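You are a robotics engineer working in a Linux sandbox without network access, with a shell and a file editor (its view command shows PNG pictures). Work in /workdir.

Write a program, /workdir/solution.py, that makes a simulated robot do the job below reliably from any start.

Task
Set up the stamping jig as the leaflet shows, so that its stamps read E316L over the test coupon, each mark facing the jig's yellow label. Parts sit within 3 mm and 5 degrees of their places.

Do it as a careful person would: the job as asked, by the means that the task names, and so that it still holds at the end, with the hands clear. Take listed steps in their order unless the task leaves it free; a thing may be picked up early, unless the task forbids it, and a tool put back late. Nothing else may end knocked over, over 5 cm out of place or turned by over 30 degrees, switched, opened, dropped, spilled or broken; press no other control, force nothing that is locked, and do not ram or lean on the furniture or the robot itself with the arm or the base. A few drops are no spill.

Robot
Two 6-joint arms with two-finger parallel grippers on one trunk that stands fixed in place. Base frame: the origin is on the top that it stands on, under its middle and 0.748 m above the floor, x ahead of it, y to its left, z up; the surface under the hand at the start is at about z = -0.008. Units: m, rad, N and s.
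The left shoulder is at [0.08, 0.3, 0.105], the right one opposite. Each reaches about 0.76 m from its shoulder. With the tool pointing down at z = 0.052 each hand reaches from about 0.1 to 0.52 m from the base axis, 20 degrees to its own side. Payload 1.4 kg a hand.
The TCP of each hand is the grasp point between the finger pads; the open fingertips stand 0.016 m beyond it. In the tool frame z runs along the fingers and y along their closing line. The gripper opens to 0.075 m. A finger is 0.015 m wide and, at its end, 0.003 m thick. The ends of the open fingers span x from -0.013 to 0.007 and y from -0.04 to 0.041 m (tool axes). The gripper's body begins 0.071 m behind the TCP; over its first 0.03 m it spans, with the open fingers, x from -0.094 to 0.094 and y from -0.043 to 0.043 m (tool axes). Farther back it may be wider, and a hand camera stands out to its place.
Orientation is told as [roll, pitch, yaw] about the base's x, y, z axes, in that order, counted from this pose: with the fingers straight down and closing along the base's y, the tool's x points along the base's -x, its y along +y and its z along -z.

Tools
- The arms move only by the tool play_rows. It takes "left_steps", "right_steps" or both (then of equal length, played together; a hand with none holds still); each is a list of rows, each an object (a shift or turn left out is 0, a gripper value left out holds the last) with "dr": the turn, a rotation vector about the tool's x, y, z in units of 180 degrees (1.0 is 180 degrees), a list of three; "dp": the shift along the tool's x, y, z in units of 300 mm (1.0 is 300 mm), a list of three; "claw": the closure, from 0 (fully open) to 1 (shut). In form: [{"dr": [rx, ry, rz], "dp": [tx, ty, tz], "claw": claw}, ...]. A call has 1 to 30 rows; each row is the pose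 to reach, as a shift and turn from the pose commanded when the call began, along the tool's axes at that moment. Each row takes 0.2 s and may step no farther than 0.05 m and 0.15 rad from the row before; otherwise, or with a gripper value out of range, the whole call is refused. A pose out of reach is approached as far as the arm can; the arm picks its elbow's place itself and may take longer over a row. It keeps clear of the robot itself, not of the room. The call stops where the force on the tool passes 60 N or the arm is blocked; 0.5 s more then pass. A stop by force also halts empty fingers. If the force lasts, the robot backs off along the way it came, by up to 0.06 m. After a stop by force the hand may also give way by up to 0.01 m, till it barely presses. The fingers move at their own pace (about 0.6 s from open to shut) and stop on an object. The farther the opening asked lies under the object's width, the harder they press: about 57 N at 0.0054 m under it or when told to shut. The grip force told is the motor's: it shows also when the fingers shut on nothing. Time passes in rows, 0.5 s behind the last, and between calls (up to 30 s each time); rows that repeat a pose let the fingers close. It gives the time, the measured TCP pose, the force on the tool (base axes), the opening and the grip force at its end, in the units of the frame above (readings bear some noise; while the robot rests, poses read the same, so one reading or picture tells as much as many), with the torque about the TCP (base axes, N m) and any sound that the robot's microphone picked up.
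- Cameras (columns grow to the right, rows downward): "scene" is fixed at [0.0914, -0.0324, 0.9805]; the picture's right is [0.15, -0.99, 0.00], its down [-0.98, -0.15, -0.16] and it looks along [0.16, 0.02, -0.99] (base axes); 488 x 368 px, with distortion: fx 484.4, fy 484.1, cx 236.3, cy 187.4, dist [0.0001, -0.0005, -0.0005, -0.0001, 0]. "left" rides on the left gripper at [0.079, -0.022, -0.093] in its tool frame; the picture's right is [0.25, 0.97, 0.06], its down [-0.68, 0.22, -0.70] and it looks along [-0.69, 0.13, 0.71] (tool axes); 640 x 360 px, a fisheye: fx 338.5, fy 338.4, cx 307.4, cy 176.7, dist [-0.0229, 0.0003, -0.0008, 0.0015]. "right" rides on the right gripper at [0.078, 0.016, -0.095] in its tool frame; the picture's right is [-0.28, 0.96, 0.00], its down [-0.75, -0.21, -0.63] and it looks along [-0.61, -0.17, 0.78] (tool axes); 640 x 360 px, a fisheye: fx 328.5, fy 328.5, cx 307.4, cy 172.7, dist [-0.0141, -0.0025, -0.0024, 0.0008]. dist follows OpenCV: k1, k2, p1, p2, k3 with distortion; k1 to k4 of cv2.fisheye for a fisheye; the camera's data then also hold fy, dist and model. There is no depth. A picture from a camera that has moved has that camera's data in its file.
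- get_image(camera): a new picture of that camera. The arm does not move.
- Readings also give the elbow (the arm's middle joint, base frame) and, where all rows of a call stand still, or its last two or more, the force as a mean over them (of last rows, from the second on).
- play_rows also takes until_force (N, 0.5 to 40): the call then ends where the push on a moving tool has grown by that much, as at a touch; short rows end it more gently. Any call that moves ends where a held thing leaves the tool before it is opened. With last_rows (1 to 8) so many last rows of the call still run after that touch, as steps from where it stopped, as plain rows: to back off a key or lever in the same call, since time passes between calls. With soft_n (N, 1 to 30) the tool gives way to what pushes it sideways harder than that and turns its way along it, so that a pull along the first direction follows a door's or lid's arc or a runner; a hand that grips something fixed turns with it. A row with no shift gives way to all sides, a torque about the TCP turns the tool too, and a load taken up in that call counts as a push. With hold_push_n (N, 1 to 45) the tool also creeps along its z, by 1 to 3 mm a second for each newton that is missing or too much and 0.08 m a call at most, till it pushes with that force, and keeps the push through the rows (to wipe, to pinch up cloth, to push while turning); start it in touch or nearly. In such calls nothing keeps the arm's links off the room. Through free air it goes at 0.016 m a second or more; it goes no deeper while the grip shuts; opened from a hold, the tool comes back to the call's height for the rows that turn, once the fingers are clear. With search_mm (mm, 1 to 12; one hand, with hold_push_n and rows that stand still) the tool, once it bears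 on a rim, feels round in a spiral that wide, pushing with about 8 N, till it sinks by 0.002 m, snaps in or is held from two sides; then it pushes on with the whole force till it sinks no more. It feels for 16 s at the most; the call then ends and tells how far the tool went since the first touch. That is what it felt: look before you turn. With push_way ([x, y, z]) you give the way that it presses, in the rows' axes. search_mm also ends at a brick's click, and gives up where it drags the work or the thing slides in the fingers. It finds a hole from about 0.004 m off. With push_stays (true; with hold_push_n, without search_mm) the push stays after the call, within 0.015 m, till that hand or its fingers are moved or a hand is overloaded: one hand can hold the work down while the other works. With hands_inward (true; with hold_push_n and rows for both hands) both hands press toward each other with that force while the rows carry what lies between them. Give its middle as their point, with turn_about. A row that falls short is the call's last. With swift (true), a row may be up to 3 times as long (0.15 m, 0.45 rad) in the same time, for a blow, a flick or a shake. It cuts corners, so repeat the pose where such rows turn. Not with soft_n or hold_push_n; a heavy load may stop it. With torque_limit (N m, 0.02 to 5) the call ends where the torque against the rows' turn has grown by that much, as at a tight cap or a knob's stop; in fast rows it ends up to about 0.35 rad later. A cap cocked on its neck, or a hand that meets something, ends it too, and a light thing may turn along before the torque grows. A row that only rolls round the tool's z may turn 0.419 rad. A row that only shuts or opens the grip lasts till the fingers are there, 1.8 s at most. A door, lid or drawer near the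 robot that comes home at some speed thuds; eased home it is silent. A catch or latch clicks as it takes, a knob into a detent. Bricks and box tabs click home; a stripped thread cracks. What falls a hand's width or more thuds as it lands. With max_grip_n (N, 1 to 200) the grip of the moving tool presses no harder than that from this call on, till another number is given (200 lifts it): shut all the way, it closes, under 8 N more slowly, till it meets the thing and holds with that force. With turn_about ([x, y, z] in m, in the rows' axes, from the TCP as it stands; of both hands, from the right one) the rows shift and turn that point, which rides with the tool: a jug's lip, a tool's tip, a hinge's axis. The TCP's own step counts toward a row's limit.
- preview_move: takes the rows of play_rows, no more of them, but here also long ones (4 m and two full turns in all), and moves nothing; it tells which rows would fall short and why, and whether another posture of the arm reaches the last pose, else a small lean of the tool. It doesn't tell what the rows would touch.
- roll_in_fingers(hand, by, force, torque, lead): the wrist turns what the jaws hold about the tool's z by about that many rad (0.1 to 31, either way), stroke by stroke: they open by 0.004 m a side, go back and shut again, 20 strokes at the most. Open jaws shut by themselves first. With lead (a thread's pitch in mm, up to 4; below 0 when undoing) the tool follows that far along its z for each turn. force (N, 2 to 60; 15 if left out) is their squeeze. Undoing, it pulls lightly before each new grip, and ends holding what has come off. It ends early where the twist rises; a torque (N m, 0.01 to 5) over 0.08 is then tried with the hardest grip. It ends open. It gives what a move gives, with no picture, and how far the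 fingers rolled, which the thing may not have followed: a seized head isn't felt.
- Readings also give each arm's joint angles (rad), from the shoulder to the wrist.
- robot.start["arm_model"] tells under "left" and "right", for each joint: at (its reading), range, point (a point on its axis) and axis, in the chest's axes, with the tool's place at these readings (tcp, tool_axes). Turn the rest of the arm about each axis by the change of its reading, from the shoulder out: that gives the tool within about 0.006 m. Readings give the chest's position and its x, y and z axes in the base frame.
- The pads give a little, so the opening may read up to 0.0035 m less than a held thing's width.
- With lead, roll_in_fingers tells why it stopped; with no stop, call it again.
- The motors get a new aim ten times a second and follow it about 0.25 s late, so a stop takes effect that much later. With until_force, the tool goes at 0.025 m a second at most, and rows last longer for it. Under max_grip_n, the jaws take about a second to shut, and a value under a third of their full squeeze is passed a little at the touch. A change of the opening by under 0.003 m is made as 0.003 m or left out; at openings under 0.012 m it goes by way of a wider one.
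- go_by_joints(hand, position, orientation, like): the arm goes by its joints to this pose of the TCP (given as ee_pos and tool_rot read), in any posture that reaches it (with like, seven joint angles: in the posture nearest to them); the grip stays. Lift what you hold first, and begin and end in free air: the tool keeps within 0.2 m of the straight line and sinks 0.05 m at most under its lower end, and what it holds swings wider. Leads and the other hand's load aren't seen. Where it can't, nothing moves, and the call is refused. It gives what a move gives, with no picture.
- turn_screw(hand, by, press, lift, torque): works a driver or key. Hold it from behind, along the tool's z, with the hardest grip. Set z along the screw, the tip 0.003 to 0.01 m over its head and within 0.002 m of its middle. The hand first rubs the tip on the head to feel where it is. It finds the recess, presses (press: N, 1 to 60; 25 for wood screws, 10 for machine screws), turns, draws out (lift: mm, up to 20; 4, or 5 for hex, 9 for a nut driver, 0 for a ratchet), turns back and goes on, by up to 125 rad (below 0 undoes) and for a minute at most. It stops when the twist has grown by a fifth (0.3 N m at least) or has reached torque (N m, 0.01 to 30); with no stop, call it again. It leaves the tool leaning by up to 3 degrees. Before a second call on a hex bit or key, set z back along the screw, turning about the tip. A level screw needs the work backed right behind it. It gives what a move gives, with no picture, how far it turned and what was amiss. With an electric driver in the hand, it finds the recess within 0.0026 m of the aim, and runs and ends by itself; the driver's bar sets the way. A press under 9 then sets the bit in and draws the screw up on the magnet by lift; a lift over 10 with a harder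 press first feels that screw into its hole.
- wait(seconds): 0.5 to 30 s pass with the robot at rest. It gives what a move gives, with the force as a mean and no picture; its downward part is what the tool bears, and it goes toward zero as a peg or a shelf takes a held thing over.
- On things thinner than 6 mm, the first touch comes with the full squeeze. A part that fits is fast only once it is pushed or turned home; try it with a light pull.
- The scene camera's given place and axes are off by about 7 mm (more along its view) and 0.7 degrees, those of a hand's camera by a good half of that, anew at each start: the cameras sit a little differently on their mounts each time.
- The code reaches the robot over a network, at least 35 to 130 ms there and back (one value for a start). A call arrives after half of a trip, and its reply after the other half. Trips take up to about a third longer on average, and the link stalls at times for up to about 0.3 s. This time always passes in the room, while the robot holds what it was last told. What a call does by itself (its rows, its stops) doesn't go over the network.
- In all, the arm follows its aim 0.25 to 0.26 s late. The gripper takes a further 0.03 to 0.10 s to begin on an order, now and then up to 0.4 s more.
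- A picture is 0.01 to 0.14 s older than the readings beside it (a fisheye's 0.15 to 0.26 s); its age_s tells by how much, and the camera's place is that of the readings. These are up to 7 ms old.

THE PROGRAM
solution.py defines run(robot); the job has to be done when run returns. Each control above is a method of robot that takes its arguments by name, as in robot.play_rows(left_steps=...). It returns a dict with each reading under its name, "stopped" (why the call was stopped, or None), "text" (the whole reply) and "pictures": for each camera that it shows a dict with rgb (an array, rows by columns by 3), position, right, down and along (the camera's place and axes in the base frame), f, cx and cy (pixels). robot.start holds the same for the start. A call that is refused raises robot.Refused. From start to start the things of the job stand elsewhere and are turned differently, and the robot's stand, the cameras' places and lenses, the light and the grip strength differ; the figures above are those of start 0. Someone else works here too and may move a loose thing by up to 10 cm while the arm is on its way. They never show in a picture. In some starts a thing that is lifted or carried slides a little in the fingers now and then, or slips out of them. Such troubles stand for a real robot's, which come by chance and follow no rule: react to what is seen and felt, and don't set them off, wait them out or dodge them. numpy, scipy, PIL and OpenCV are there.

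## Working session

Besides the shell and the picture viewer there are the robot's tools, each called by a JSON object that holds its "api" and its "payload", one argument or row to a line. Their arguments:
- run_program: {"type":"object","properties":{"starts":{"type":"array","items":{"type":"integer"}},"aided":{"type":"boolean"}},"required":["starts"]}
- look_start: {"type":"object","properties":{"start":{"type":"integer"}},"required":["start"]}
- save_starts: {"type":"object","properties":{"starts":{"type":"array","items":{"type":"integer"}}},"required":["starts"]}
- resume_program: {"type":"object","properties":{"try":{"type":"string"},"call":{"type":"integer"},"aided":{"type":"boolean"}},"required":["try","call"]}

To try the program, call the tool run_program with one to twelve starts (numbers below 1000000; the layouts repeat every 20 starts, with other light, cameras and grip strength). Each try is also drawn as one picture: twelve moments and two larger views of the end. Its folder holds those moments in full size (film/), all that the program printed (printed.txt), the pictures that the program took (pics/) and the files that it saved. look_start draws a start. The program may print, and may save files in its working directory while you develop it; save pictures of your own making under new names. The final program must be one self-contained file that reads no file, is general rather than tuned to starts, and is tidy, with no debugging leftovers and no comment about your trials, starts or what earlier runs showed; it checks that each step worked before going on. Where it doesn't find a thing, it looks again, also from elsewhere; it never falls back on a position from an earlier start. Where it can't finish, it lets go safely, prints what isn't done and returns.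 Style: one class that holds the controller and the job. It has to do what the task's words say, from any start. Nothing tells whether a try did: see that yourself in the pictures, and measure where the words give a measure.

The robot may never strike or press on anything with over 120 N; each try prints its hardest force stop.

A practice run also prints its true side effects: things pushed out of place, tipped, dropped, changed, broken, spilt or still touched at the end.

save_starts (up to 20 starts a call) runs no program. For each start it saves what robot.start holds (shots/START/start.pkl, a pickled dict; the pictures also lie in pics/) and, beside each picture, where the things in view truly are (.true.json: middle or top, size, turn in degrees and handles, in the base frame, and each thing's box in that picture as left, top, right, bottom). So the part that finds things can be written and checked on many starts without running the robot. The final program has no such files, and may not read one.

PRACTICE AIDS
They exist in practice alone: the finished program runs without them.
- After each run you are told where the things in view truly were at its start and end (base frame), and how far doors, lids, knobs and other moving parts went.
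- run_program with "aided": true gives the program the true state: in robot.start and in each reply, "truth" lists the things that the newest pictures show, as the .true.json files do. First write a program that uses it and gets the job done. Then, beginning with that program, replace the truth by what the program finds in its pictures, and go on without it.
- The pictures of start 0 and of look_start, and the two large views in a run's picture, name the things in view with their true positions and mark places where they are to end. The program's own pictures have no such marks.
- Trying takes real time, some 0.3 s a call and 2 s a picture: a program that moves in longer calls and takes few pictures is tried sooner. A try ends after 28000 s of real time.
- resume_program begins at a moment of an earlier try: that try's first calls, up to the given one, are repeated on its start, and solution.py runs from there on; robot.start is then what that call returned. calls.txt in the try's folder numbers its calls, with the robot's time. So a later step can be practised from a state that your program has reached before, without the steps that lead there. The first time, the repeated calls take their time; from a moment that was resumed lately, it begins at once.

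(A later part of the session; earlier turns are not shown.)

View /workdir/tmp/s0.png

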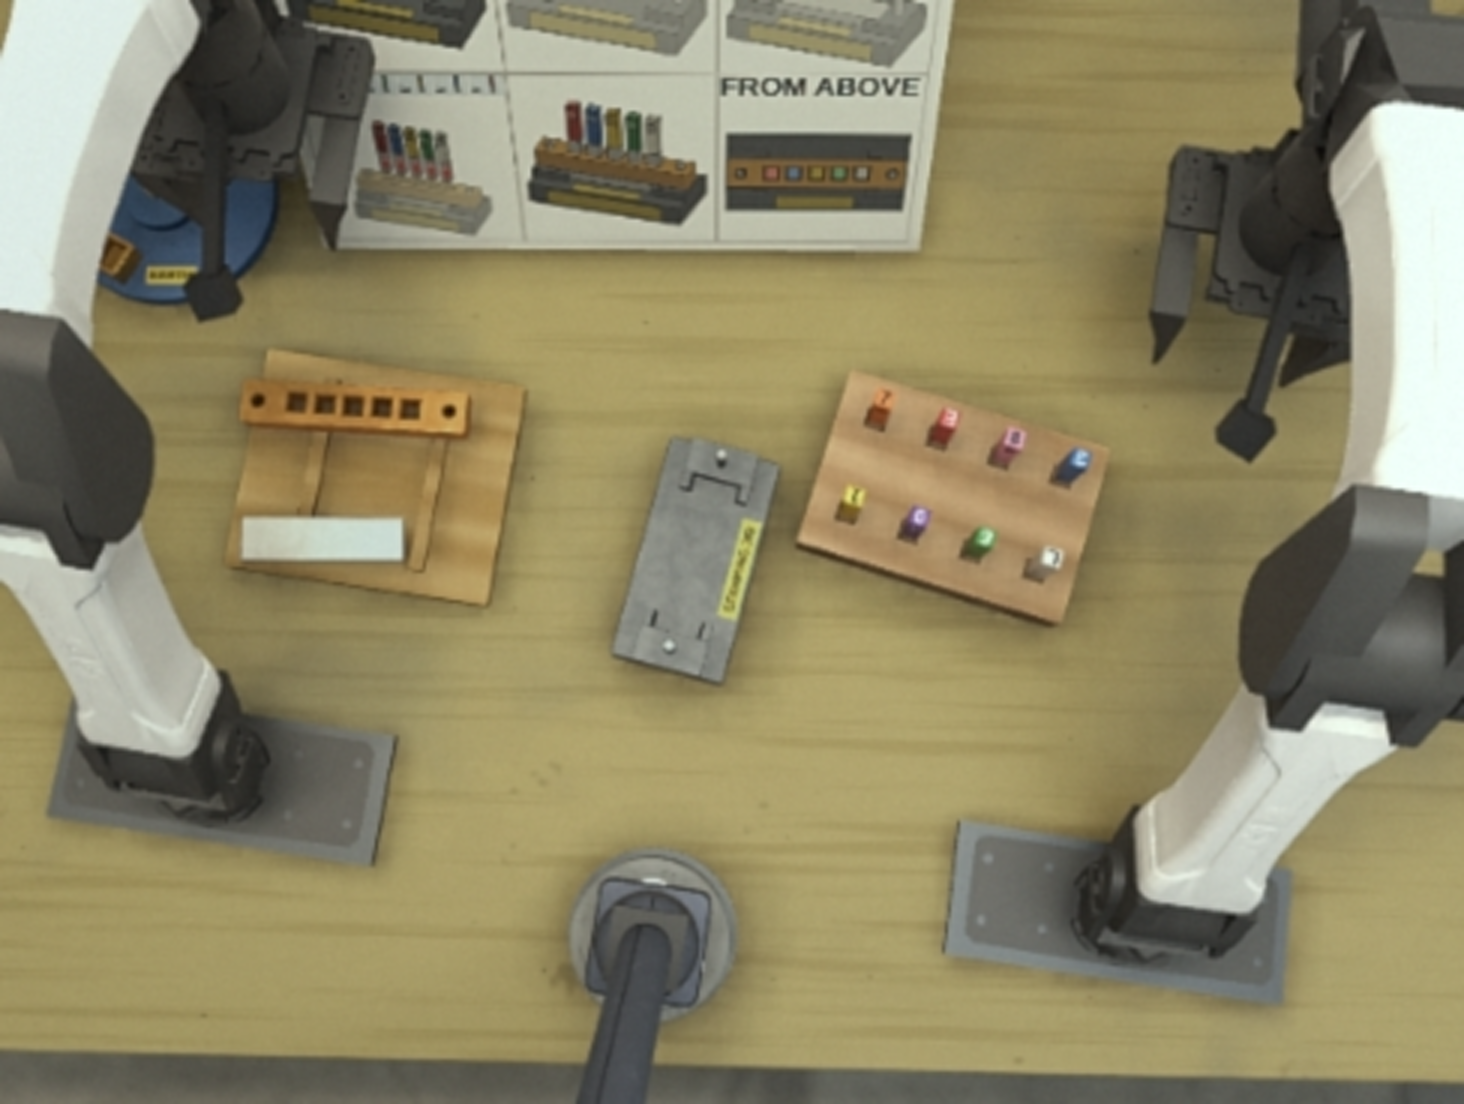

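View /workdir/tmp/m0.png

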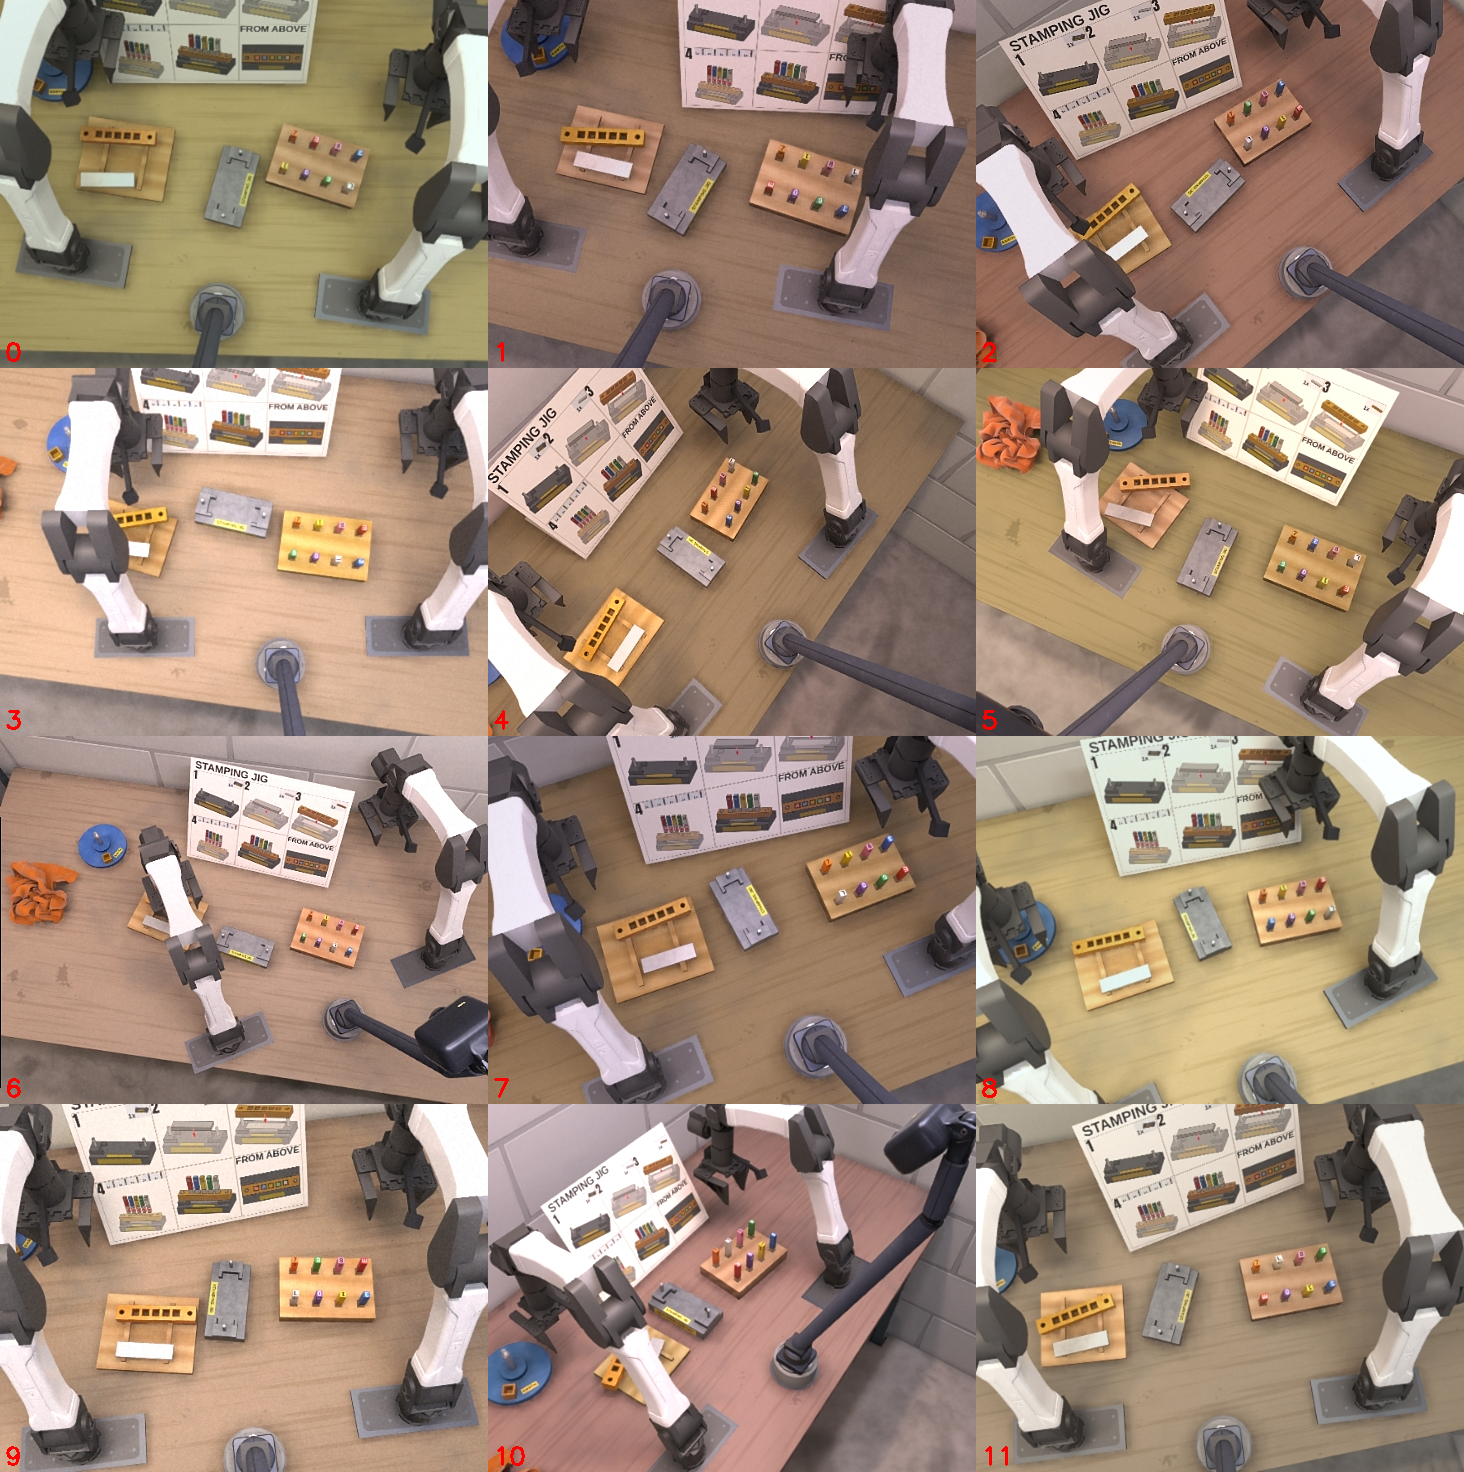

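View /workdir/tmp/m1.png

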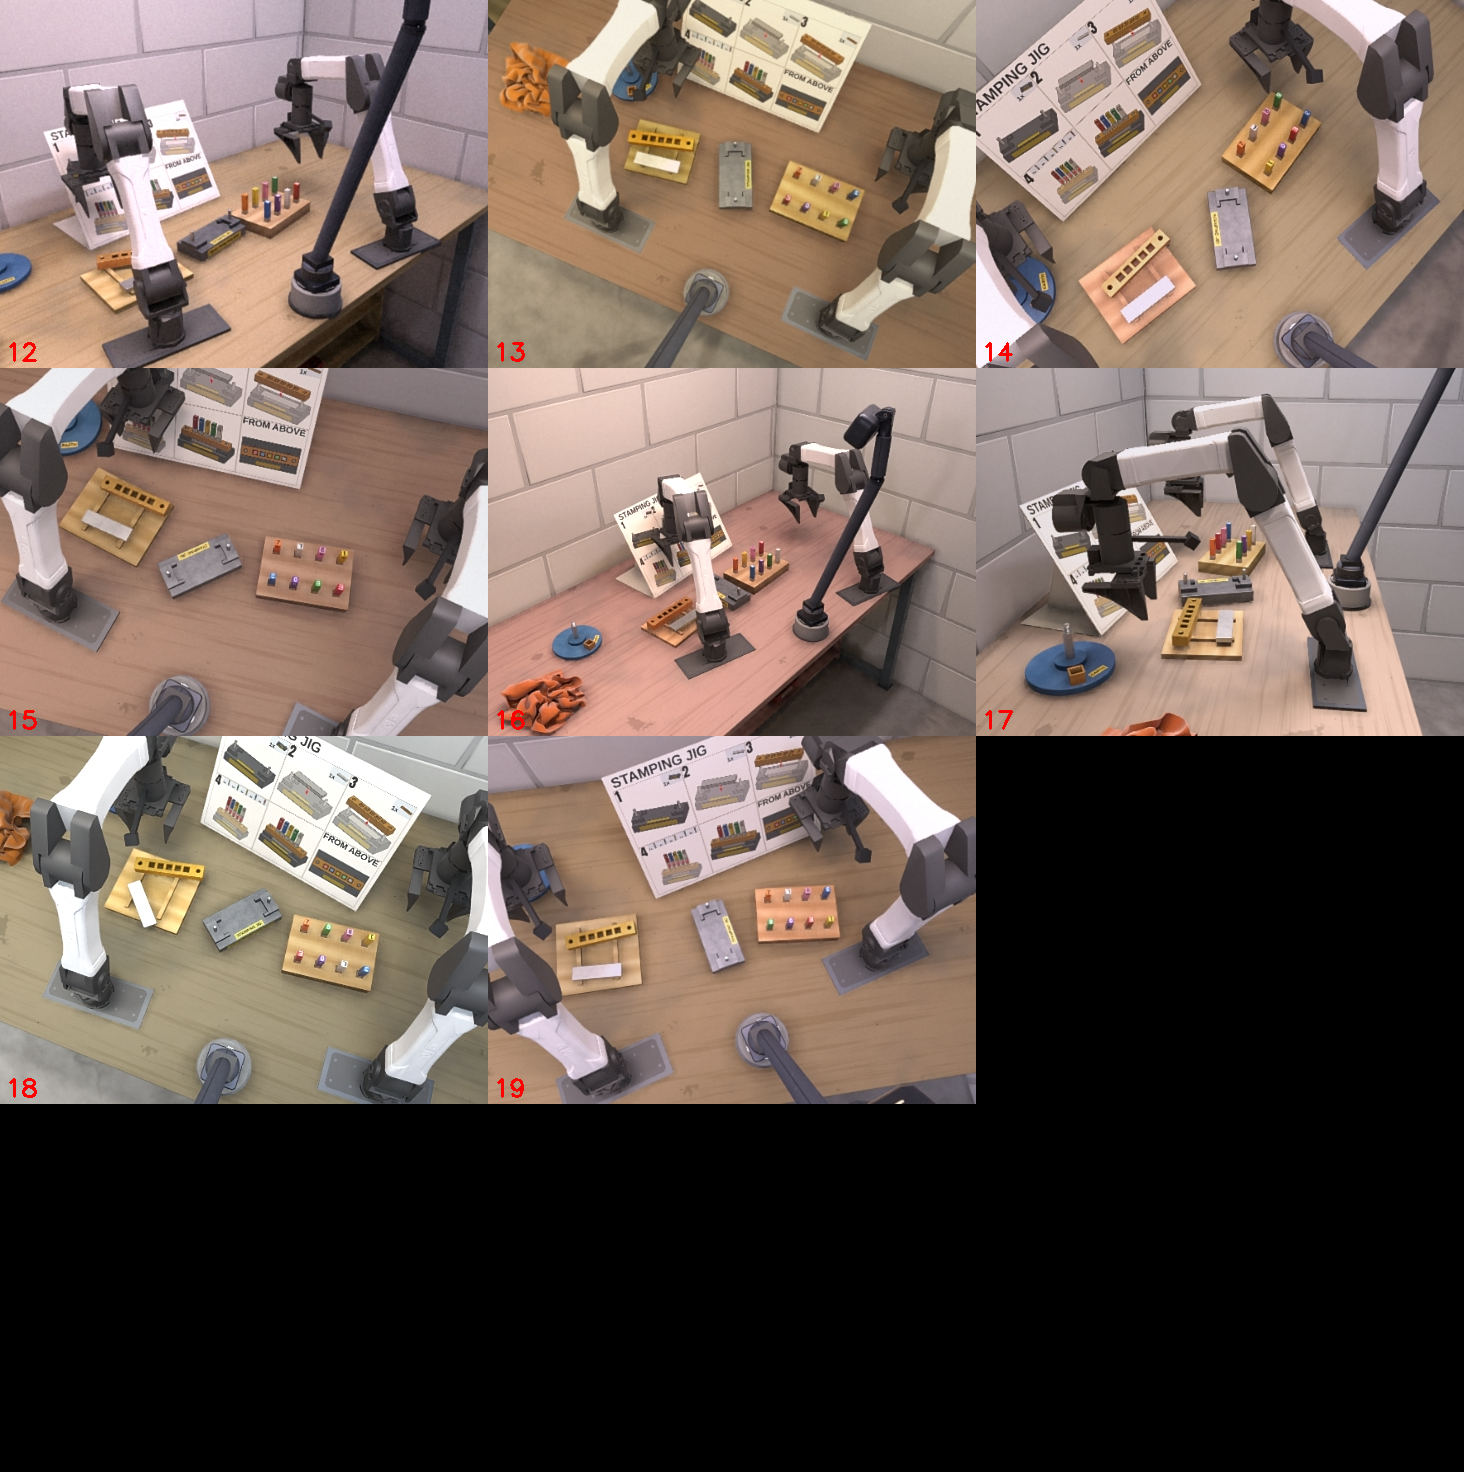

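```bash
cd /workdir; cat > tab.py <<'E'
import json,pickle
T={}
for s in range(20):
    t={}
    for c in ['left','right','scene']:
        for th in json.load(open(f'shots/{s}/pics/000_{c}.true.json'))['things']: t[th['name']]=th
    T[s]=t
for n in ['stamping jig base','test coupon','guide bar','guide board','stamp block','leaflet']:
    print(n)
    for s in range(20):
        th=T[s].get(n)
        if th: print(' ',s,th['centre'],th['size'],th['yaw'],th['tilt'],th['foot_top_z'])
for s in range(20):
    print(s,' '.join(f"{n[:3]}({th['centre'][0]:.3f},{th['centre'][1]:.3f},{th['yaw']:.0f})" for n,th in sorted(T[s].items()) if n.endswith('stamp')),T[s]['red stamp']['size'])
print(set(n for s in T for n in T[s]))
E
python3 tab.py
```

```text
stamping jig base
  0 [0.247, 0.008, 0.023] [0.154, 0.077, 0.062] -7.0 0 [-0.008, 0.054]
  1 [0.21, 0.011, 0.033] [0.165, 0.082, 0.067] -20.0 0 [0.0, 0.066]
  2 [0.258, 0.056, 0.026] [0.156, 0.078, 0.064] 97.0 0 [-0.005, 0.058]
  3 [0.336, 0.101, 0.031] [0.166, 0.083, 0.068] -104.0 0 [-0.003, 0.065]
  4 [0.295, -0.013, 0.024] [0.154, 0.077, 0.062] 4.0 0 [-0.007, 0.056]
  5 [0.203, 0.07, 0.034] [0.17, 0.085, 0.069] 9.0 0 [0.0, 0.069]
  6 [0.279, 0.168, 0.028] [0.149, 0.075, 0.061] -131.0 0 [-0.002, 0.058]
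  7 [0.285, 0.02, 0.027] [0.149, 0.074, 0.06] 5.0 0 [-0.003, 0.057]
  8 [0.342, -0.034, 0.021] [0.148, 0.074, 0.06] 177.0 0 [-0.009, 0.051]
  9 [0.295, 0.017, 0.025] [0.153, 0.077, 0.062] 169.0 0 [-0.006, 0.057]
  10 [0.298, 0.032, 0.034] [0.169, 0.084, 0.069] -176.0 0 [0.0, 0.068]
  11 [0.292, 0.074, 0.024] [0.161, 0.081, 0.065] -21.0 0 [-0.009, 0.057]
  12 [0.315, 0.067, 0.026] [0.163, 0.081, 0.066] -70.0 0 [-0.007, 0.059]
  13 [0.292, 0.054, 0.034] [0.169, 0.085, 0.069] 25.0 0 [0.0, 0.068]
  14 [0.251, -0.038, 0.031] [0.157, 0.078, 0.064] 147.0 0 [-0.001, 0.063]
  15 [0.251, 0.091, 0.025] [0.15, 0.075, 0.061] 142.0 0 [-0.006, 0.055]
  16 [0.288, 0.133, 0.032] [0.167, 0.084, 0.068] -166.0 0 [-0.002, 0.066]
  17 [0.312, 0.017, 0.028] [0.168, 0.084, 0.068] 17.0 0 [-0.006, 0.062]
  18 [0.304, 0.059, 0.029] [0.157, 0.078, 0.064] -43.0 0 [-0.002, 0.061]
  19 [0.238, -0.002, 0.028] [0.149, 0.074, 0.06] -4.0 0 [-0.002, 0.058]
test coupon
  0 [0.223, 0.258, 0.014] [0.106, 0.029, 0.01] 99.0 7 [0.003, 0.026]
  1 [0.226, 0.181, 0.024] [0.113, 0.031, 0.01] 87.0 0 [0.018, 0.029]
  2 [0.28, 0.265, 0.019] [0.108, 0.029, 0.01] 90.0 0 [0.014, 0.024]
  3 [0.255, 0.346, 0.024] [0.114, 0.031, 0.01] 83.0 0 [0.019, 0.029]
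  4 [0.258, 0.242, 0.019] [0.106, 0.029, 0.01] 100.0 0 [0.014, 0.024]
  5 [0.19, 0.285, 0.025] [0.117, 0.032, 0.011] 106.0 0 [0.019, 0.03]
  6 [0.416, 0.361, 0.023] [0.103, 0.028, 0.009] -134.0 0 [0.018, 0.028]
  7 [0.248, 0.185, 0.02] [0.102, 0.028, 0.009] -96.0 7 [0.009, 0.031]
  8 [0.302, 0.157, 0.016] [0.102, 0.028, 0.009] 82.0 0 [0.012, 0.021]
  9 [0.212, 0.181, 0.019] [0.105, 0.029, 0.01] 80.0 0 [0.014, 0.023]
  10 [0.261, 0.196, 0.025] [0.116, 0.032, 0.011] 114.0 0 [0.02, 0.03]
  11 [0.229, 0.262, 0.016] [0.111, 0.03, 0.01] -84.0 0 [0.011, 0.021]
  12 [0.228, 0.271, 0.019] [0.112, 0.031, 0.01] 99.0 0 [0.014, 0.024]
  13 [0.239, 0.249, 0.026] [0.116, 0.032, 0.011] -80.0 0 [0.021, 0.032]
  14 [0.248, 0.173, 0.024] [0.108, 0.029, 0.01] 88.0 0 [0.019, 0.029]
  15 [0.24, 0.296, 0.018] [0.103, 0.028, 0.009] 92.0 0 [0.014, 0.023]
  16 [0.215, 0.309, 0.022] [0.115, 0.031, 0.01] 106.0 0 [0.016, 0.027]
  17 [0.269, 0.193, 0.019] [0.115, 0.031, 0.01] 93.0 0 [0.014, 0.025]
  18 [0.269, 0.279, 0.021] [0.108, 0.029, 0.01] -139.0 7 [0.01, 0.031]
  19 [0.267, 0.261, 0.021] [0.102, 0.028, 0.009] -109.0 0 [0.016, 0.026]
guide bar
  0 [0.314, 0.25, 0.021] [0.152, 0.029, 0.019] -85.0 0 [0.011, 0.03]
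  1 [0.28, 0.193, 0.029] [0.163, 0.031, 0.021] -82.0 0 [0.018, 0.039]
  2 [0.358, 0.247, 0.024] [0.155, 0.029, 0.02] 94.0 0 [0.014, 0.034]
  3 [0.317, 0.332, 0.029] [0.164, 0.031, 0.021] -81.0 0 [0.019, 0.039]
  4 [0.328, 0.244, 0.024] [0.152, 0.029, 0.019] -75.0 0 [0.014, 0.033]
  5 [0.291, 0.279, 0.026] [0.168, 0.032, 0.021] -52.0 6 [0.008, 0.044]
  6 [0.452, 0.319, 0.028] [0.147, 0.028, 0.019] 42.0 0 [0.018, 0.037]
  7 [0.328, 0.187, 0.026] [0.147, 0.028, 0.019] 90.0 0 [0.017, 0.036]
  8 [0.389, 0.155, 0.021] [0.146, 0.028, 0.018] -103.0 0 [0.012, 0.03]
  9 [0.279, 0.155, 0.023] [0.151, 0.029, 0.019] 83.0 0 [0.014, 0.033]
  10 [0.316, 0.226, 0.03] [0.167, 0.032, 0.021] 113.0 0 [0.02, 0.041]
  11 [0.292, 0.268, 0.021] [0.159, 0.03, 0.02] 105.0 0 [0.011, 0.031]
  12 [0.313, 0.266, 0.024] [0.161, 0.031, 0.02] 75.0 0 [0.014, 0.034]
  13 [0.295, 0.264, 0.032] [0.167, 0.032, 0.021] 107.0 0 [0.021, 0.042]
  14 [0.315, 0.149, 0.029] [0.155, 0.029, 0.02] 96.0 0 [0.019, 0.039]
  15 [0.32, 0.277, 0.023] [0.149, 0.028, 0.019] 92.0 0 [0.014, 0.033]
  16 [0.266, 0.337, 0.027] [0.165, 0.031, 0.021] 107.0 0 [0.016, 0.037]
  17 [0.347, 0.19, 0.025] [0.166, 0.031, 0.021] 89.0 0 [0.014, 0.035]
  18 [0.364, 0.249, 0.029] [0.155, 0.029, 0.02] 100.0 0 [0.019, 0.039]
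  19 [0.337, 0.227, 0.026] [0.147, 0.028, 0.019] 80.0 0 [0.016, 0.035]
guide board
  0 [0.274, 0.234, 0.001] [0.182, 0.154, 0.019] -90.0 0 [-0.008, 0.011]
  1 [0.266, 0.179, 0.009] [0.183, 0.148, 0.019] -93.0 0 [0.0, 0.018]
  2 [0.306, 0.264, 0.004] [0.175, 0.151, 0.019] -96.0 0 [-0.005, 0.014]
  3 [0.282, 0.334, 0.008] [0.177, 0.139, 0.021] -107.0 0 [-0.003, 0.019]
  4 [0.295, 0.247, 0.004] [0.193, 0.141, 0.021] -82.0 0 [-0.007, 0.014]
  5 [0.231, 0.283, 0.009] [0.183, 0.152, 0.02] -92.0 0 [0.0, 0.019]
  6 [0.445, 0.333, 0.008] [0.183, 0.147, 0.021] -134.0 0 [-0.002, 0.018]
  7 [0.279, 0.204, 0.007] [0.188, 0.153, 0.02] -94.0 0 [-0.003, 0.017]
  8 [0.34, 0.152, 0.001] [0.182, 0.143, 0.021] -98.0 0 [-0.009, 0.012]
  9 [0.251, 0.174, 0.004] [0.18, 0.15, 0.02] -100.0 0 [-0.006, 0.014]
  10 [0.282, 0.202, 0.01] [0.17, 0.147, 0.02] -85.0 0 [0.0, 0.02]
  11 [0.271, 0.261, 0.001] [0.173, 0.156, 0.019] -91.0 0 [-0.009, 0.011]
  12 [0.269, 0.278, 0.003] [0.189, 0.157, 0.021] -81.0 0 [-0.007, 0.014]
  13 [0.276, 0.256, 0.01] [0.168, 0.142, 0.021] -80.0 0 [0.0, 0.021]
  14 [0.288, 0.172, 0.009] [0.175, 0.15, 0.02] -92.0 0 [-0.001, 0.019]
  15 [0.271, 0.296, 0.004] [0.186, 0.15, 0.019] -91.0 0 [-0.006, 0.014]
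  16 [0.24, 0.329, 0.007] [0.17, 0.142, 0.019] -69.0 0 [-0.002, 0.016]
  17 [0.31, 0.196, 0.004] [0.181, 0.153, 0.02] -87.0 0 [-0.006, 0.014]
  18 [0.313, 0.269, 0.008] [0.176, 0.156, 0.021] -93.0 0 [-0.002, 0.019]
  19 [0.307, 0.249, 0.007] [0.176, 0.159, 0.019] -106.0 0 [-0.002, 0.016]
stamp block
  0 [0.314, -0.157, 0.006] [0.183, 0.125, 0.029] -99.0 0 [-0.008, 0.021]
  1 [0.255, -0.218, 0.015] [0.196, 0.134, 0.031] -98.0 0 [0.0, 0.03]
  2 [0.314, -0.147, 0.009] [0.186, 0.127, 0.029] -96.0 0 [-0.005, 0.024]
  3 [0.257, -0.102, 0.013] [0.197, 0.135, 0.031] -98.0 0 [-0.003, 0.028]
  4 [0.324, -0.188, 0.008] [0.182, 0.125, 0.029] -79.0 0 [-0.007, 0.022]
  5 [0.311, -0.155, 0.016] [0.202, 0.138, 0.032] -81.0 0 [0.0, 0.032]
  6 [0.219, -0.051, 0.012] [0.177, 0.121, 0.028] -130.0 0 [-0.002, 0.026]
  7 [0.255, -0.214, 0.01] [0.177, 0.121, 0.028] -91.0 0 [-0.003, 0.024]
  8 [0.277, -0.221, 0.005] [0.175, 0.12, 0.028] -105.0 0 [-0.009, 0.018]
  9 [0.299, -0.174, 0.009] [0.182, 0.124, 0.029] -97.0 0 [-0.006, 0.023]
  10 [0.281, -0.189, 0.016] [0.201, 0.137, 0.032] -94.0 0 [0.0, 0.031]
  11 [0.307, -0.18, 0.007] [0.191, 0.131, 0.03] -86.0 0 [-0.009, 0.022]
  12 [0.351, -0.132, 0.008] [0.193, 0.132, 0.031] -69.0 0 [-0.007, 0.024]
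  13 [0.316, -0.16, 0.016] [0.201, 0.137, 0.032] -89.0 0 [0.0, 0.031]
  14 [0.338, -0.225, 0.014] [0.186, 0.127, 0.029] -76.0 0 [-0.001, 0.029]
  15 [0.329, -0.104, 0.008] [0.179, 0.122, 0.028] -73.0 0 [-0.006, 0.023]
  16 [0.331, -0.028, 0.013] [0.199, 0.136, 0.031] -73.0 0 [-0.002, 0.029]
  17 [0.289, -0.212, 0.01] [0.199, 0.136, 0.031] -102.0 0 [-0.006, 0.026]
  18 [0.289, -0.144, 0.012] [0.186, 0.127, 0.029] -86.0 0 [-0.002, 0.027]
  19 [0.212, -0.181, 0.012] [0.176, 0.121, 0.028] -111.0 0 [-0.002, 0.026]
leaflet
  0 [0.557, 0.108, 0.125] [0.42, 0.193, 0.265] -82.0 0 [-0.008, 0.257]
  1 [0.503, -0.139, 0.132] [0.42, 0.193, 0.265] -82.0 0 [0.0, 0.265]
  2 [0.556, 0.012, 0.127] [0.42, 0.193, 0.265] -103.0 0 [-0.005, 0.26]
  3 [0.577, 0.091, 0.13] [0.42, 0.193, 0.265] -92.0 0 [-0.003, 0.262]
  4 [0.61, -0.033, 0.126] [0.42, 0.193, 0.265] -82.0 0 [-0.007, 0.259]
  5 [0.557, 0.089, 0.132] [0.42, 0.193, 0.265] -85.0 0 [0.0, 0.265]
  6 [0.558, -0.003, 0.13] [0.42, 0.193, 0.265] -126.0 0 [-0.002, 0.263]
  7 [0.505, -0.062, 0.129] [0.42, 0.193, 0.265] -100.0 0 [-0.003, 0.262]
  8 [0.567, -0.15, 0.123] [0.42, 0.193, 0.265] -105.0 0 [-0.009, 0.256]
  9 [0.566, 0.048, 0.127] [0.42, 0.193, 0.265] -84.0 0 [-0.006, 0.26]
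  10 [0.56, -0.062, 0.132] [0.42, 0.193, 0.265] -87.0 0 [0.0, 0.265]
  11 [0.57, -0.024, 0.124] [0.42, 0.193, 0.265] -74.0 0 [-0.009, 0.257]
  12 [0.579, 0.149, 0.126] [0.42, 0.193, 0.265] -76.0 0 [-0.007, 0.258]
  13 [0.59, 0.111, 0.132] [0.42, 0.193, 0.265] -90.0 0 [0.0, 0.265]
  14 [0.611, 0.017, 0.132] [0.42, 0.193, 0.265] -82.0 0 [-0.001, 0.265]
  15 [0.545, 0.208, 0.127] [0.42, 0.193, 0.265] -77.0 0 [-0.006, 0.26]
  16 [0.554, 0.172, 0.13] [0.42, 0.193, 0.265] -69.0 0 [-0.002, 0.263]
  17 [0.575, 0.001, 0.127] [0.42, 0.193, 0.265] -101.0 0 [-0.006, 0.26]
  18 [0.55, 0.003, 0.13] [0.42, 0.193, 0.265] -105.0 0 [-0.002, 0.263]
  19 [0.474, -0.119, 0.13] [0.42, 0.193, 0.265] -90.0 0 [-0.002, 0.263]
0 blu(0.337,-0.226,81) gre(0.277,-0.173,81) ora(0.358,-0.098,-99) pin(0.344,-0.184,-99) pur(0.284,-0.130,-99) red(0.351,-0.141,81) whi(0.270,-0.215,81) yel(0.291,-0.087,81) [0.012, 0.012, 0.077]
1 blu(0.209,-0.282,82) gre(0.216,-0.236,82) ora(0.300,-0.155,-98) pin(0.287,-0.246,-98) pur(0.222,-0.190,-98) red(0.229,-0.144,-11) whi(0.280,-0.292,-98) yel(0.294,-0.201,82) [0.012, 0.012, 0.082]
2 blu(0.342,-0.216,84) gre(0.350,-0.128,84) ora(0.354,-0.084,-96) pin(0.346,-0.172,-96) pur(0.282,-0.121,-96) red(0.273,-0.209,178) whi(0.286,-0.078,84) yel(0.278,-0.165,81) [0.012, 0.012, 0.078]
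3 blu(0.211,-0.167,172) gre(0.231,-0.028,82) ora(0.303,-0.038,-98) pin(0.290,-0.131,-98) pur(0.224,-0.074,-98) red(0.283,-0.177,83) whi(0.218,-0.121,-5) yel(0.296,-0.084,82) [0.012, 0.012, 0.083]
4 blu(0.279,-0.131,101) gre(0.304,-0.258,101) ora(0.345,-0.118,-79) pin(0.361,-0.203,-79) pur(0.287,-0.174,-79) red(0.353,-0.161,101) whi(0.370,-0.245,-167) yel(0.296,-0.216,101) [0.012, 0.012, 0.077]
5 blu(0.344,-0.125,99) gre(0.263,-0.090,99) ora(0.336,-0.078,-81) pin(0.352,-0.173,-81) pur(0.271,-0.138,-81) red(0.286,-0.232,99) whi(0.360,-0.220,99) yel(0.278,-0.185,99) [0.013, 0.013, 0.085]
6 blu(0.153,-0.078,-44) gre(0.235,0.018,-125) ora(0.285,-0.024,-130) pin(0.230,-0.088,-130) pur(0.208,-0.014,-130) red(0.203,-0.121,50) whi(0.180,-0.046,50) yel(0.257,-0.056,50) [0.011, 0.011, 0.075]
7 blu(0.286,-0.278,89) gre(0.222,-0.234,89) ora(0.290,-0.152,-91) pin(0.287,-0.236,-91) pur(0.223,-0.192,-91) red(0.221,-0.276,89) whi(0.225,-0.151,84) yel(0.288,-0.194,89) [0.011, 0.011, 0.074]
8 blu(0.262,-0.152,75) gre(0.240,-0.233,75) ora(0.324,-0.169,-105) pin(0.302,-0.249,-105) pur(0.251,-0.193,-105) red(0.292,-0.290,75) whi(0.229,-0.273,75) yel(0.313,-0.209,75) [0.011, 0.011, 0.074]
9 blu(0.257,-0.234,83) gre(0.335,-0.157,83) ora(0.340,-0.114,-97) pin(0.329,-0.200,-97) pur(0.268,-0.149,-97) red(0.324,-0.243,-11) whi(0.274,-0.106,-100) yel(0.263,-0.191,79) [0.011, 0.011, 0.077]
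10 blu(0.239,-0.258,86) gre(0.313,-0.263,86) ora(0.323,-0.121,-94) pin(0.316,-0.215,-94) pur(0.246,-0.163,-94) red(0.249,-0.115,86) whi(0.319,-0.168,85) yel(0.242,-0.210,180) [0.013, 0.013, 0.084]
11 blu(0.276,-0.250,94) gre(0.346,-0.245,94) ora(0.337,-0.110,-86) pin(0.343,-0.200,-86) pur(0.270,-0.160,-86) red(0.267,-0.115,6) whi(0.340,-0.155,-81) yel(0.273,-0.205,94) [0.012, 0.012, 0.081]
12 blu(0.294,-0.080,111) gre(0.409,-0.183,111) ora(0.360,-0.055,-69) pin(0.393,-0.140,-69) pur(0.310,-0.123,-69) red(0.342,-0.209,111) whi(0.326,-0.166,111) yel(0.376,-0.098,111) [0.012, 0.012, 0.081]
13 blu(0.355,-0.231,91) gre(0.281,-0.232,91) ora(0.352,-0.088,-89) pin(0.354,-0.183,-89) pur(0.279,-0.137,-89) red(0.278,-0.089,91) whi(0.353,-0.135,86) yel(0.280,-0.184,91) [0.013, 0.013, 0.085]
14 blu(0.321,-0.298,103) gre(0.387,-0.282,104) ora(0.356,-0.153,-76) pin(0.377,-0.239,-76) pur(0.300,-0.212,-76) red(0.310,-0.255,104) whi(0.367,-0.196,10) yel(0.290,-0.169,104) [0.012, 0.012, 0.078]
15 blu(0.279,-0.052,107) gre(0.304,-0.133,110) ora(0.342,-0.034,-73) pin(0.367,-0.115,-73) pur(0.292,-0.093,-73) red(0.316,-0.174,102) whi(0.355,-0.074,107) yel(0.379,-0.155,-69) [0.011, 0.011, 0.075]
16 blu(0.275,0.028,107) gre(0.303,-0.062,107) ora(0.345,0.050,-73) pin(0.373,-0.040,-73) pur(0.289,-0.017,-73) red(0.387,-0.085,107) whi(0.317,-0.107,107) yel(0.359,0.005,107) [0.013, 0.013, 0.084]
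17 blu(0.310,-0.289,85) gre(0.267,-0.135,74) ora(0.339,-0.150,-102) pin(0.320,-0.242,-102) pur(0.258,-0.181,-102) red(0.329,-0.196,-107) whi(0.238,-0.274,78) yel(0.248,-0.227,-15) [0.013, 0.013, 0.084]
18 blu(0.260,-0.212,94) gre(0.322,-0.119,94) ora(0.319,-0.075,-86) pin(0.325,-0.163,-86) pur(0.253,-0.124,-86) red(0.250,-0.080,94) whi(0.256,-0.168,94) yel(0.328,-0.207,94) [0.012, 0.012, 0.078]
19 blu(0.220,-0.251,69) gre(0.205,-0.111,69) ora(0.265,-0.134,-111) pin(0.235,-0.212,-111) pur(0.190,-0.150,-111) red(0.175,-0.189,69) whi(0.250,-0.173,69) yel(0.160,-0.228,69) [0.011, 0.011, 0.074]
{'red stamp', 'purple stamp', 'guide board', 'pink stamp', 'orange stamp', 'leaflet', 'guide bar', 'turntable base', 'blue stamp', 'stamp block', 'stamping jig base', 'white stamp', 'blanket', 'yellow stamp', 'green stamp', 'test coupon'}
```

```bash
cd /workdir; cat > explib.py <<'E'
import numpy as np, pickle, cv2, time
from scipy.spatial.transform import Rotation as Rot
R0=np.diag([-1.,1.,-1.])
def rpy(r,p,y): return Rot.from_euler('xyz',[r,p,y]).as_matrix()@R0
def to_rpy(R): return Rot.from_matrix(R@R0).as_euler('xyz')
class X:
    def __init__(s,robot):
        s.r=robot; s.last=robot.start; s.log=[]
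        s.cmd={h:s.pose(h) for h in('left','right')}
    def pose(s,h): return np.array(s.last[h+'_ee_pos']),rpy(*s.last[h+'_tool_rot'])
    def rows(s,h,p,R,step=0.03,astep=0.12,hold=0,claw=None):
        p0,Ra=s.cmd[h]; d=Ra.T@(np.array(p)-p0); w=Rot.from_matrix(Ra.T@R).as_rotvec()
        n=int(max(1,np.ceil(np.linalg.norm(d)/step),np.ceil(np.linalg.norm(w)/astep)))
        rows=[dict(dp=(d*min(1,(i+1)/n)/0.3).tolist(),dr=(w*min(1,(i+1)/n)/np.pi).tolist()) for i in range(n+hold)]
        if claw is not None:
            for r in rows: r['claw']=claw
        return rows
    def move(s,h,p,R=None,step=0.03,astep=0.12,hold=0,claw=None,**kw):
        if R is None: R=s.cmd[h][1]
        t=time.time()
        s.last=s.r.play_rows(**{h+'_steps':s.rows(h,p,R,step,astep,hold,claw)},**kw)
        s.cmd[h]=(np.array(p,float),R)
        s.report(h)
    def joints(s,h,p,R):
        s.last=s.r.go_by_joints(hand=h,position=list(map(float,p)),orientation=to_rpy(R).tolist())
        s.cmd[h]=(np.array(p,float),R); s.report(h)
    def report(s,h):
        q,Q=s.pose(h); p,R=s.cmd[h]
        print(h,'t',s.last['clock'],'cmd',p.round(4),'err mm',((q-p)*1e3).round(1),'deg',np.degrees(Rot.from_matrix(Q@R.T).as_rotvec()).round(2),'F',s.last[h+'_contact_force'],'open',s.last[h+'_opening'],s.last['stopped'],list(s.last.get('pictures',{})))
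    def pic(s,c,tag=''):
        r=s.r.get_image(camera=c)
        s.log.append(dict(tag=tag,cam=c,pic=r['pictures'][c],read={k:v for k,v in s.last.items() if k!='pictures'},reply={k:v for k,v in r.items() if k!='pictures'},cmd=dict(s.cmd)))
        return r
    def save(s): pickle.dump(s.log,open('log.pkl','wb'))
E
cat explib.py > solution.py; cat >> solution.py <<'E'
def run(robot):
    x=X(robot)
    print([a for a in dir(robot) if not a.startswith('_')])
    T={t['name']:t for t in robot.start['truth']}
    x.move('left',[0.3,0.28,0.2],rpy(0,-0.3,0))
    print(x.last['text']); print(x.last.keys())
    x.move('left',[0.36,0.09,0.24],rpy(0,-0.35,0.0))
    r=x.pic('left','leaflet'); print(r['text'],r.keys())
    x.move('left',[0.36,0.09,0.30],rpy(0,-0.55,0.0)); x.pic('left','leaflet')
    x.move('left',[0.40,0.03,0.16],rpy(0,-0.35,-0.1)); x.pic('left','leaflet')
    j=np.array(T['stamping jig base']['centre'])
    for yaw in(-7,-52,-97,-140):
        x.move('left',[j[0],j[1],0.10],rpy(0,0,np.radians(yaw))); x.pic('left','jig')
    x.move('left',[0.25,0.25,0.13],rpy(0,0,0)); x.pic('left','board')
    for n in('test coupon','guide bar'):
        c=T[n]['centre']
        x.move('left',[c[0],c[1],0.075],rpy(0,0,0.1)); x.pic('left',n)
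    x.move('left',[0.3,0.3,0.13],rpy(0,0,0))
    b=np.array(T['stamp block']['centre'])
    x.move('right',[b[0],b[1],0.14],rpy(0,0,np.radians(-9))); x.pic('right','block')
    for yaw in(36,81,125):
        x.move('right',[b[0],b[1],0.13],rpy(0,0,np.radians(yaw))); x.pic('right','block')
    for n in('yellow stamp','green stamp','red stamp'):
        c=T[n]['centre']
        x.move('right',[c[0],c[1],0.11],rpy(0,0,np.radians(-9))); x.pic('right',n)
    x.pic('scene')
    print(robot.preview_move(right_steps=x.rows('right',[0.3,-0.15,0.3],rpy(0,0,0))))
    x.save()
E
```

```text
(no output)
```

{"api": "run_program", "payload": {
  "starts": [0],
  "aided": true
}}

```text
start 0: the program ran to its end; ended at 38 s after 38 calls; force stops 0; side effects: none; picture: runs/003_start0/film.png
truly, at the start (base frame, m): stamping jig base middle [0.247, 0.008, 0.023], turned -7.0 degrees; test coupon middle [0.223, 0.258, 0.014], turned 99.0 degrees; guide bar middle [0.314, 0.25, 0.021], turned -85.0 degrees; green stamp middle [0.277, -0.173, 0.034], turned 81.0 degrees; white stamp middle [0.27, -0.215, 0.034], turned 81.0 degrees; blue stamp middle [0.337, -0.226, 0.034], turned 81.0 degrees; yellow stamp middle [0.291, -0.087, 0.034], turned 81.0 degrees; red stamp middle [0.351, -0.141, 0.034], turned 81.0 degrees; pink stamp middle [0.344, -0.184, 0.034], turned -99.0 degrees; turntable base middle [0.45, 0.416, 0.039], turned -112.0 degrees; guide board middle [0.274, 0.234, 0.001], turned -90.0 degrees; stamp block middle [0.314, -0.157, 0.006], turned -99.0 degrees; purple stamp middle [0.284, -0.13, 0.034], turned -99.0 degrees; orange stamp middle [0.358, -0.098, 0.034], turned -99.0 degrees; leaflet middle [0.557, 0.108, 0.125], turned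 -82.0 degrees; blanket middle [0.227, 0.623, 0.014], its own corners [[0.146, 0.607, -0.005], [0.258, 0.561, -0.007], [0.326, 0.544, -0.007], [0.267, 0.719, -0.007]], 18% lying open
truly, at the end (base frame, m): stamping jig base middle [0.247, 0.008, 0.023], turned -7.0 degrees; test coupon middle [0.223, 0.258, 0.014], turned 99.0 degrees; guide bar middle [0.314, 0.25, 0.021], turned -85.0 degrees; green stamp middle [0.277, -0.173, 0.034], turned 81.0 degrees; white stamp middle [0.27, -0.215, 0.034], turned 81.0 degrees; blue stamp middle [0.337, -0.226, 0.034], turned 81.0 degrees; yellow stamp middle [0.291, -0.087, 0.034], turned 81.0 degrees; red stamp middle [0.351, -0.141, 0.034], turned 81.0 degrees; pink stamp middle [0.344, -0.184, 0.034], turned -99.0 degrees; orange stamp middle [0.358, -0.098, 0.034], turned -99.0 degrees; purple stamp middle [0.284, -0.13, 0.034], turned -99.0 degrees; stamp block middle [0.314, -0.157, 0.006], turned -99.0 degrees; guide board middle [0.274, 0.234, 0.001], turned -90.0 degrees; turntable base middle [0.45, 0.416, 0.039], turned -112.0 degrees; blanket middle [0.227, 0.623, 0.014], its own corners [[0.146, 0.607, -0.005], [0.258, 0.561, -0.007], [0.326, 0.544, -0.007], [0.267, 0.719, -0.007]], 18% lying open; leaflet middle [0.557, 0.108, 0.125], turned -82.0 degrees
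: [{'name': 'stamping jig base', 'centre': [0.247, 0.008, 0.023], 'size': [0.154, 0.077, 0.062], 'yaw': -7.0, 'tilt': 0, 'foot_top_z': [-0.008, 0.054]}, {'name': 'test coupon', 'centre': [0.223, 0.258, 0.014], 'size': [0.106, 0.029, 0.01], 'yaw': 99.0, 'tilt': 7, 'foot_top_z': [0.003, 0.026]}, {'name': 'guide bar', 'centre': [0.314, 0.25, 0.021], 'size': [0.152, 0.029, 0.019], 'yaw': -85.0, 'tilt': 0, 'foot_top_z': [0.011, 0.03]}, {'name': 'green stamp', 'centre': [0.277, -0.173, 0.034], 'size': [0.012, 0.012, 0.077], 'yaw': 81.0, 'tilt': 0, 'foot_top_z': [-0.004, 0.073]}, {'name': 'white stamp', 'centre': [0.27, -0.215, 0.034], 'size': [0.012, 0.012, 0.077], 'yaw': 81.0, 'tilt': 0, 'foot_top_z': [-0.004, 0.073]}, {'name': 'blue stamp', 'centre': [0.337, -0.226, 0.034], 'size': [0.012, 0.012, 0.077], 'yaw': 81.0, 'tilt': 0, 'foot_top_z': [-0.004, 0.073]}, {'name': 'yellow stamp', 'centre': [0.291, -0.087, 0.034], 'size': [0.012, 0.012, 0.077], 'yaw': 81.0, 'tilt': 0, 'foot_top_z': [-0.004, 0.073]}, {'name': 'red stamp', 'centre': [0.351, -0.141, 0.034], 'size': [0.012, 0.012, 0.077], 'yaw': 81.0, 'tilt': 0, 'foot_top_z': [-0.004, 0.073]}, {'name': 'pink stamp', 'centre': [0.344, -0.184, 0.034], 'size': [0.012, 0.012, 0.077], 'yaw': -99.0, 'tilt': 0, 'foot_top_z': [-0.004, 0.073]}, {'name': 'orange stamp', 'centre': [0.358, -0.098, 0.034], 'size': [0.012, 0.012, 0.077], 'yaw': -99.0, 'tilt': 0, 'foot_top_z': [-0.004, 0.073]}, {'name': 'purple stamp', 'centre': [0.284, -0.13, 0.034], 'size': [0.012, 0.012, 0.077], 'yaw': -99.0, 'tilt': 0, 'foot_top_z': [-0.004, 0.073]}, {'name': 'stamp block', 'centre': [0.314, -0.157, 0.006], 'size': [0.183, 0.125, 0.029], 'yaw': -99.0, 'tilt': 0, 'foot_top_z': [-0.008, 0.021]}, {'name': 'guide board', 'centre': [0.274, 0.234, 0.001], 'size':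 [0.182, 0.154, 0.019], 'yaw': -90.0, 'tilt': 0, 'foot_top_z': [-0.008, 0.011]}, {'name': 'turntable base', 'centre': [0.45, 0.416, 0.039], 'size': [0.153, 0.153, 0.095], 'yaw': -112.0, 'tilt': 0, 'foot_top_z': [-0.008, 0.087]}, {'name': 'blanket', 'centre': [0.227, 0.623, 0.014], 'corners': [[0.137, 0.656, 0.003], [0.181, 0.541, -0.007], [0.326, 0.544, -0.007], [0.252, 0.734, 0.006]], 'top_z': 0.057, 'own_corners': [[0.146, 0.607, -0.005], [0.258, 0.561, -0.007], [0.326, 0.544, -0.007], [0.267, 0.719, -0.007]], 'lies_open': 0.18}, {'name': 'leaflet', 'centre': [0.557, 0.108, 0.125], 'size': [0.42, 0.193, 0.265], 'yaw': -82.0, 'tilt': 0, 'foot_top_z': [-0.008, 0.257]}], 'pictures': {}}
```

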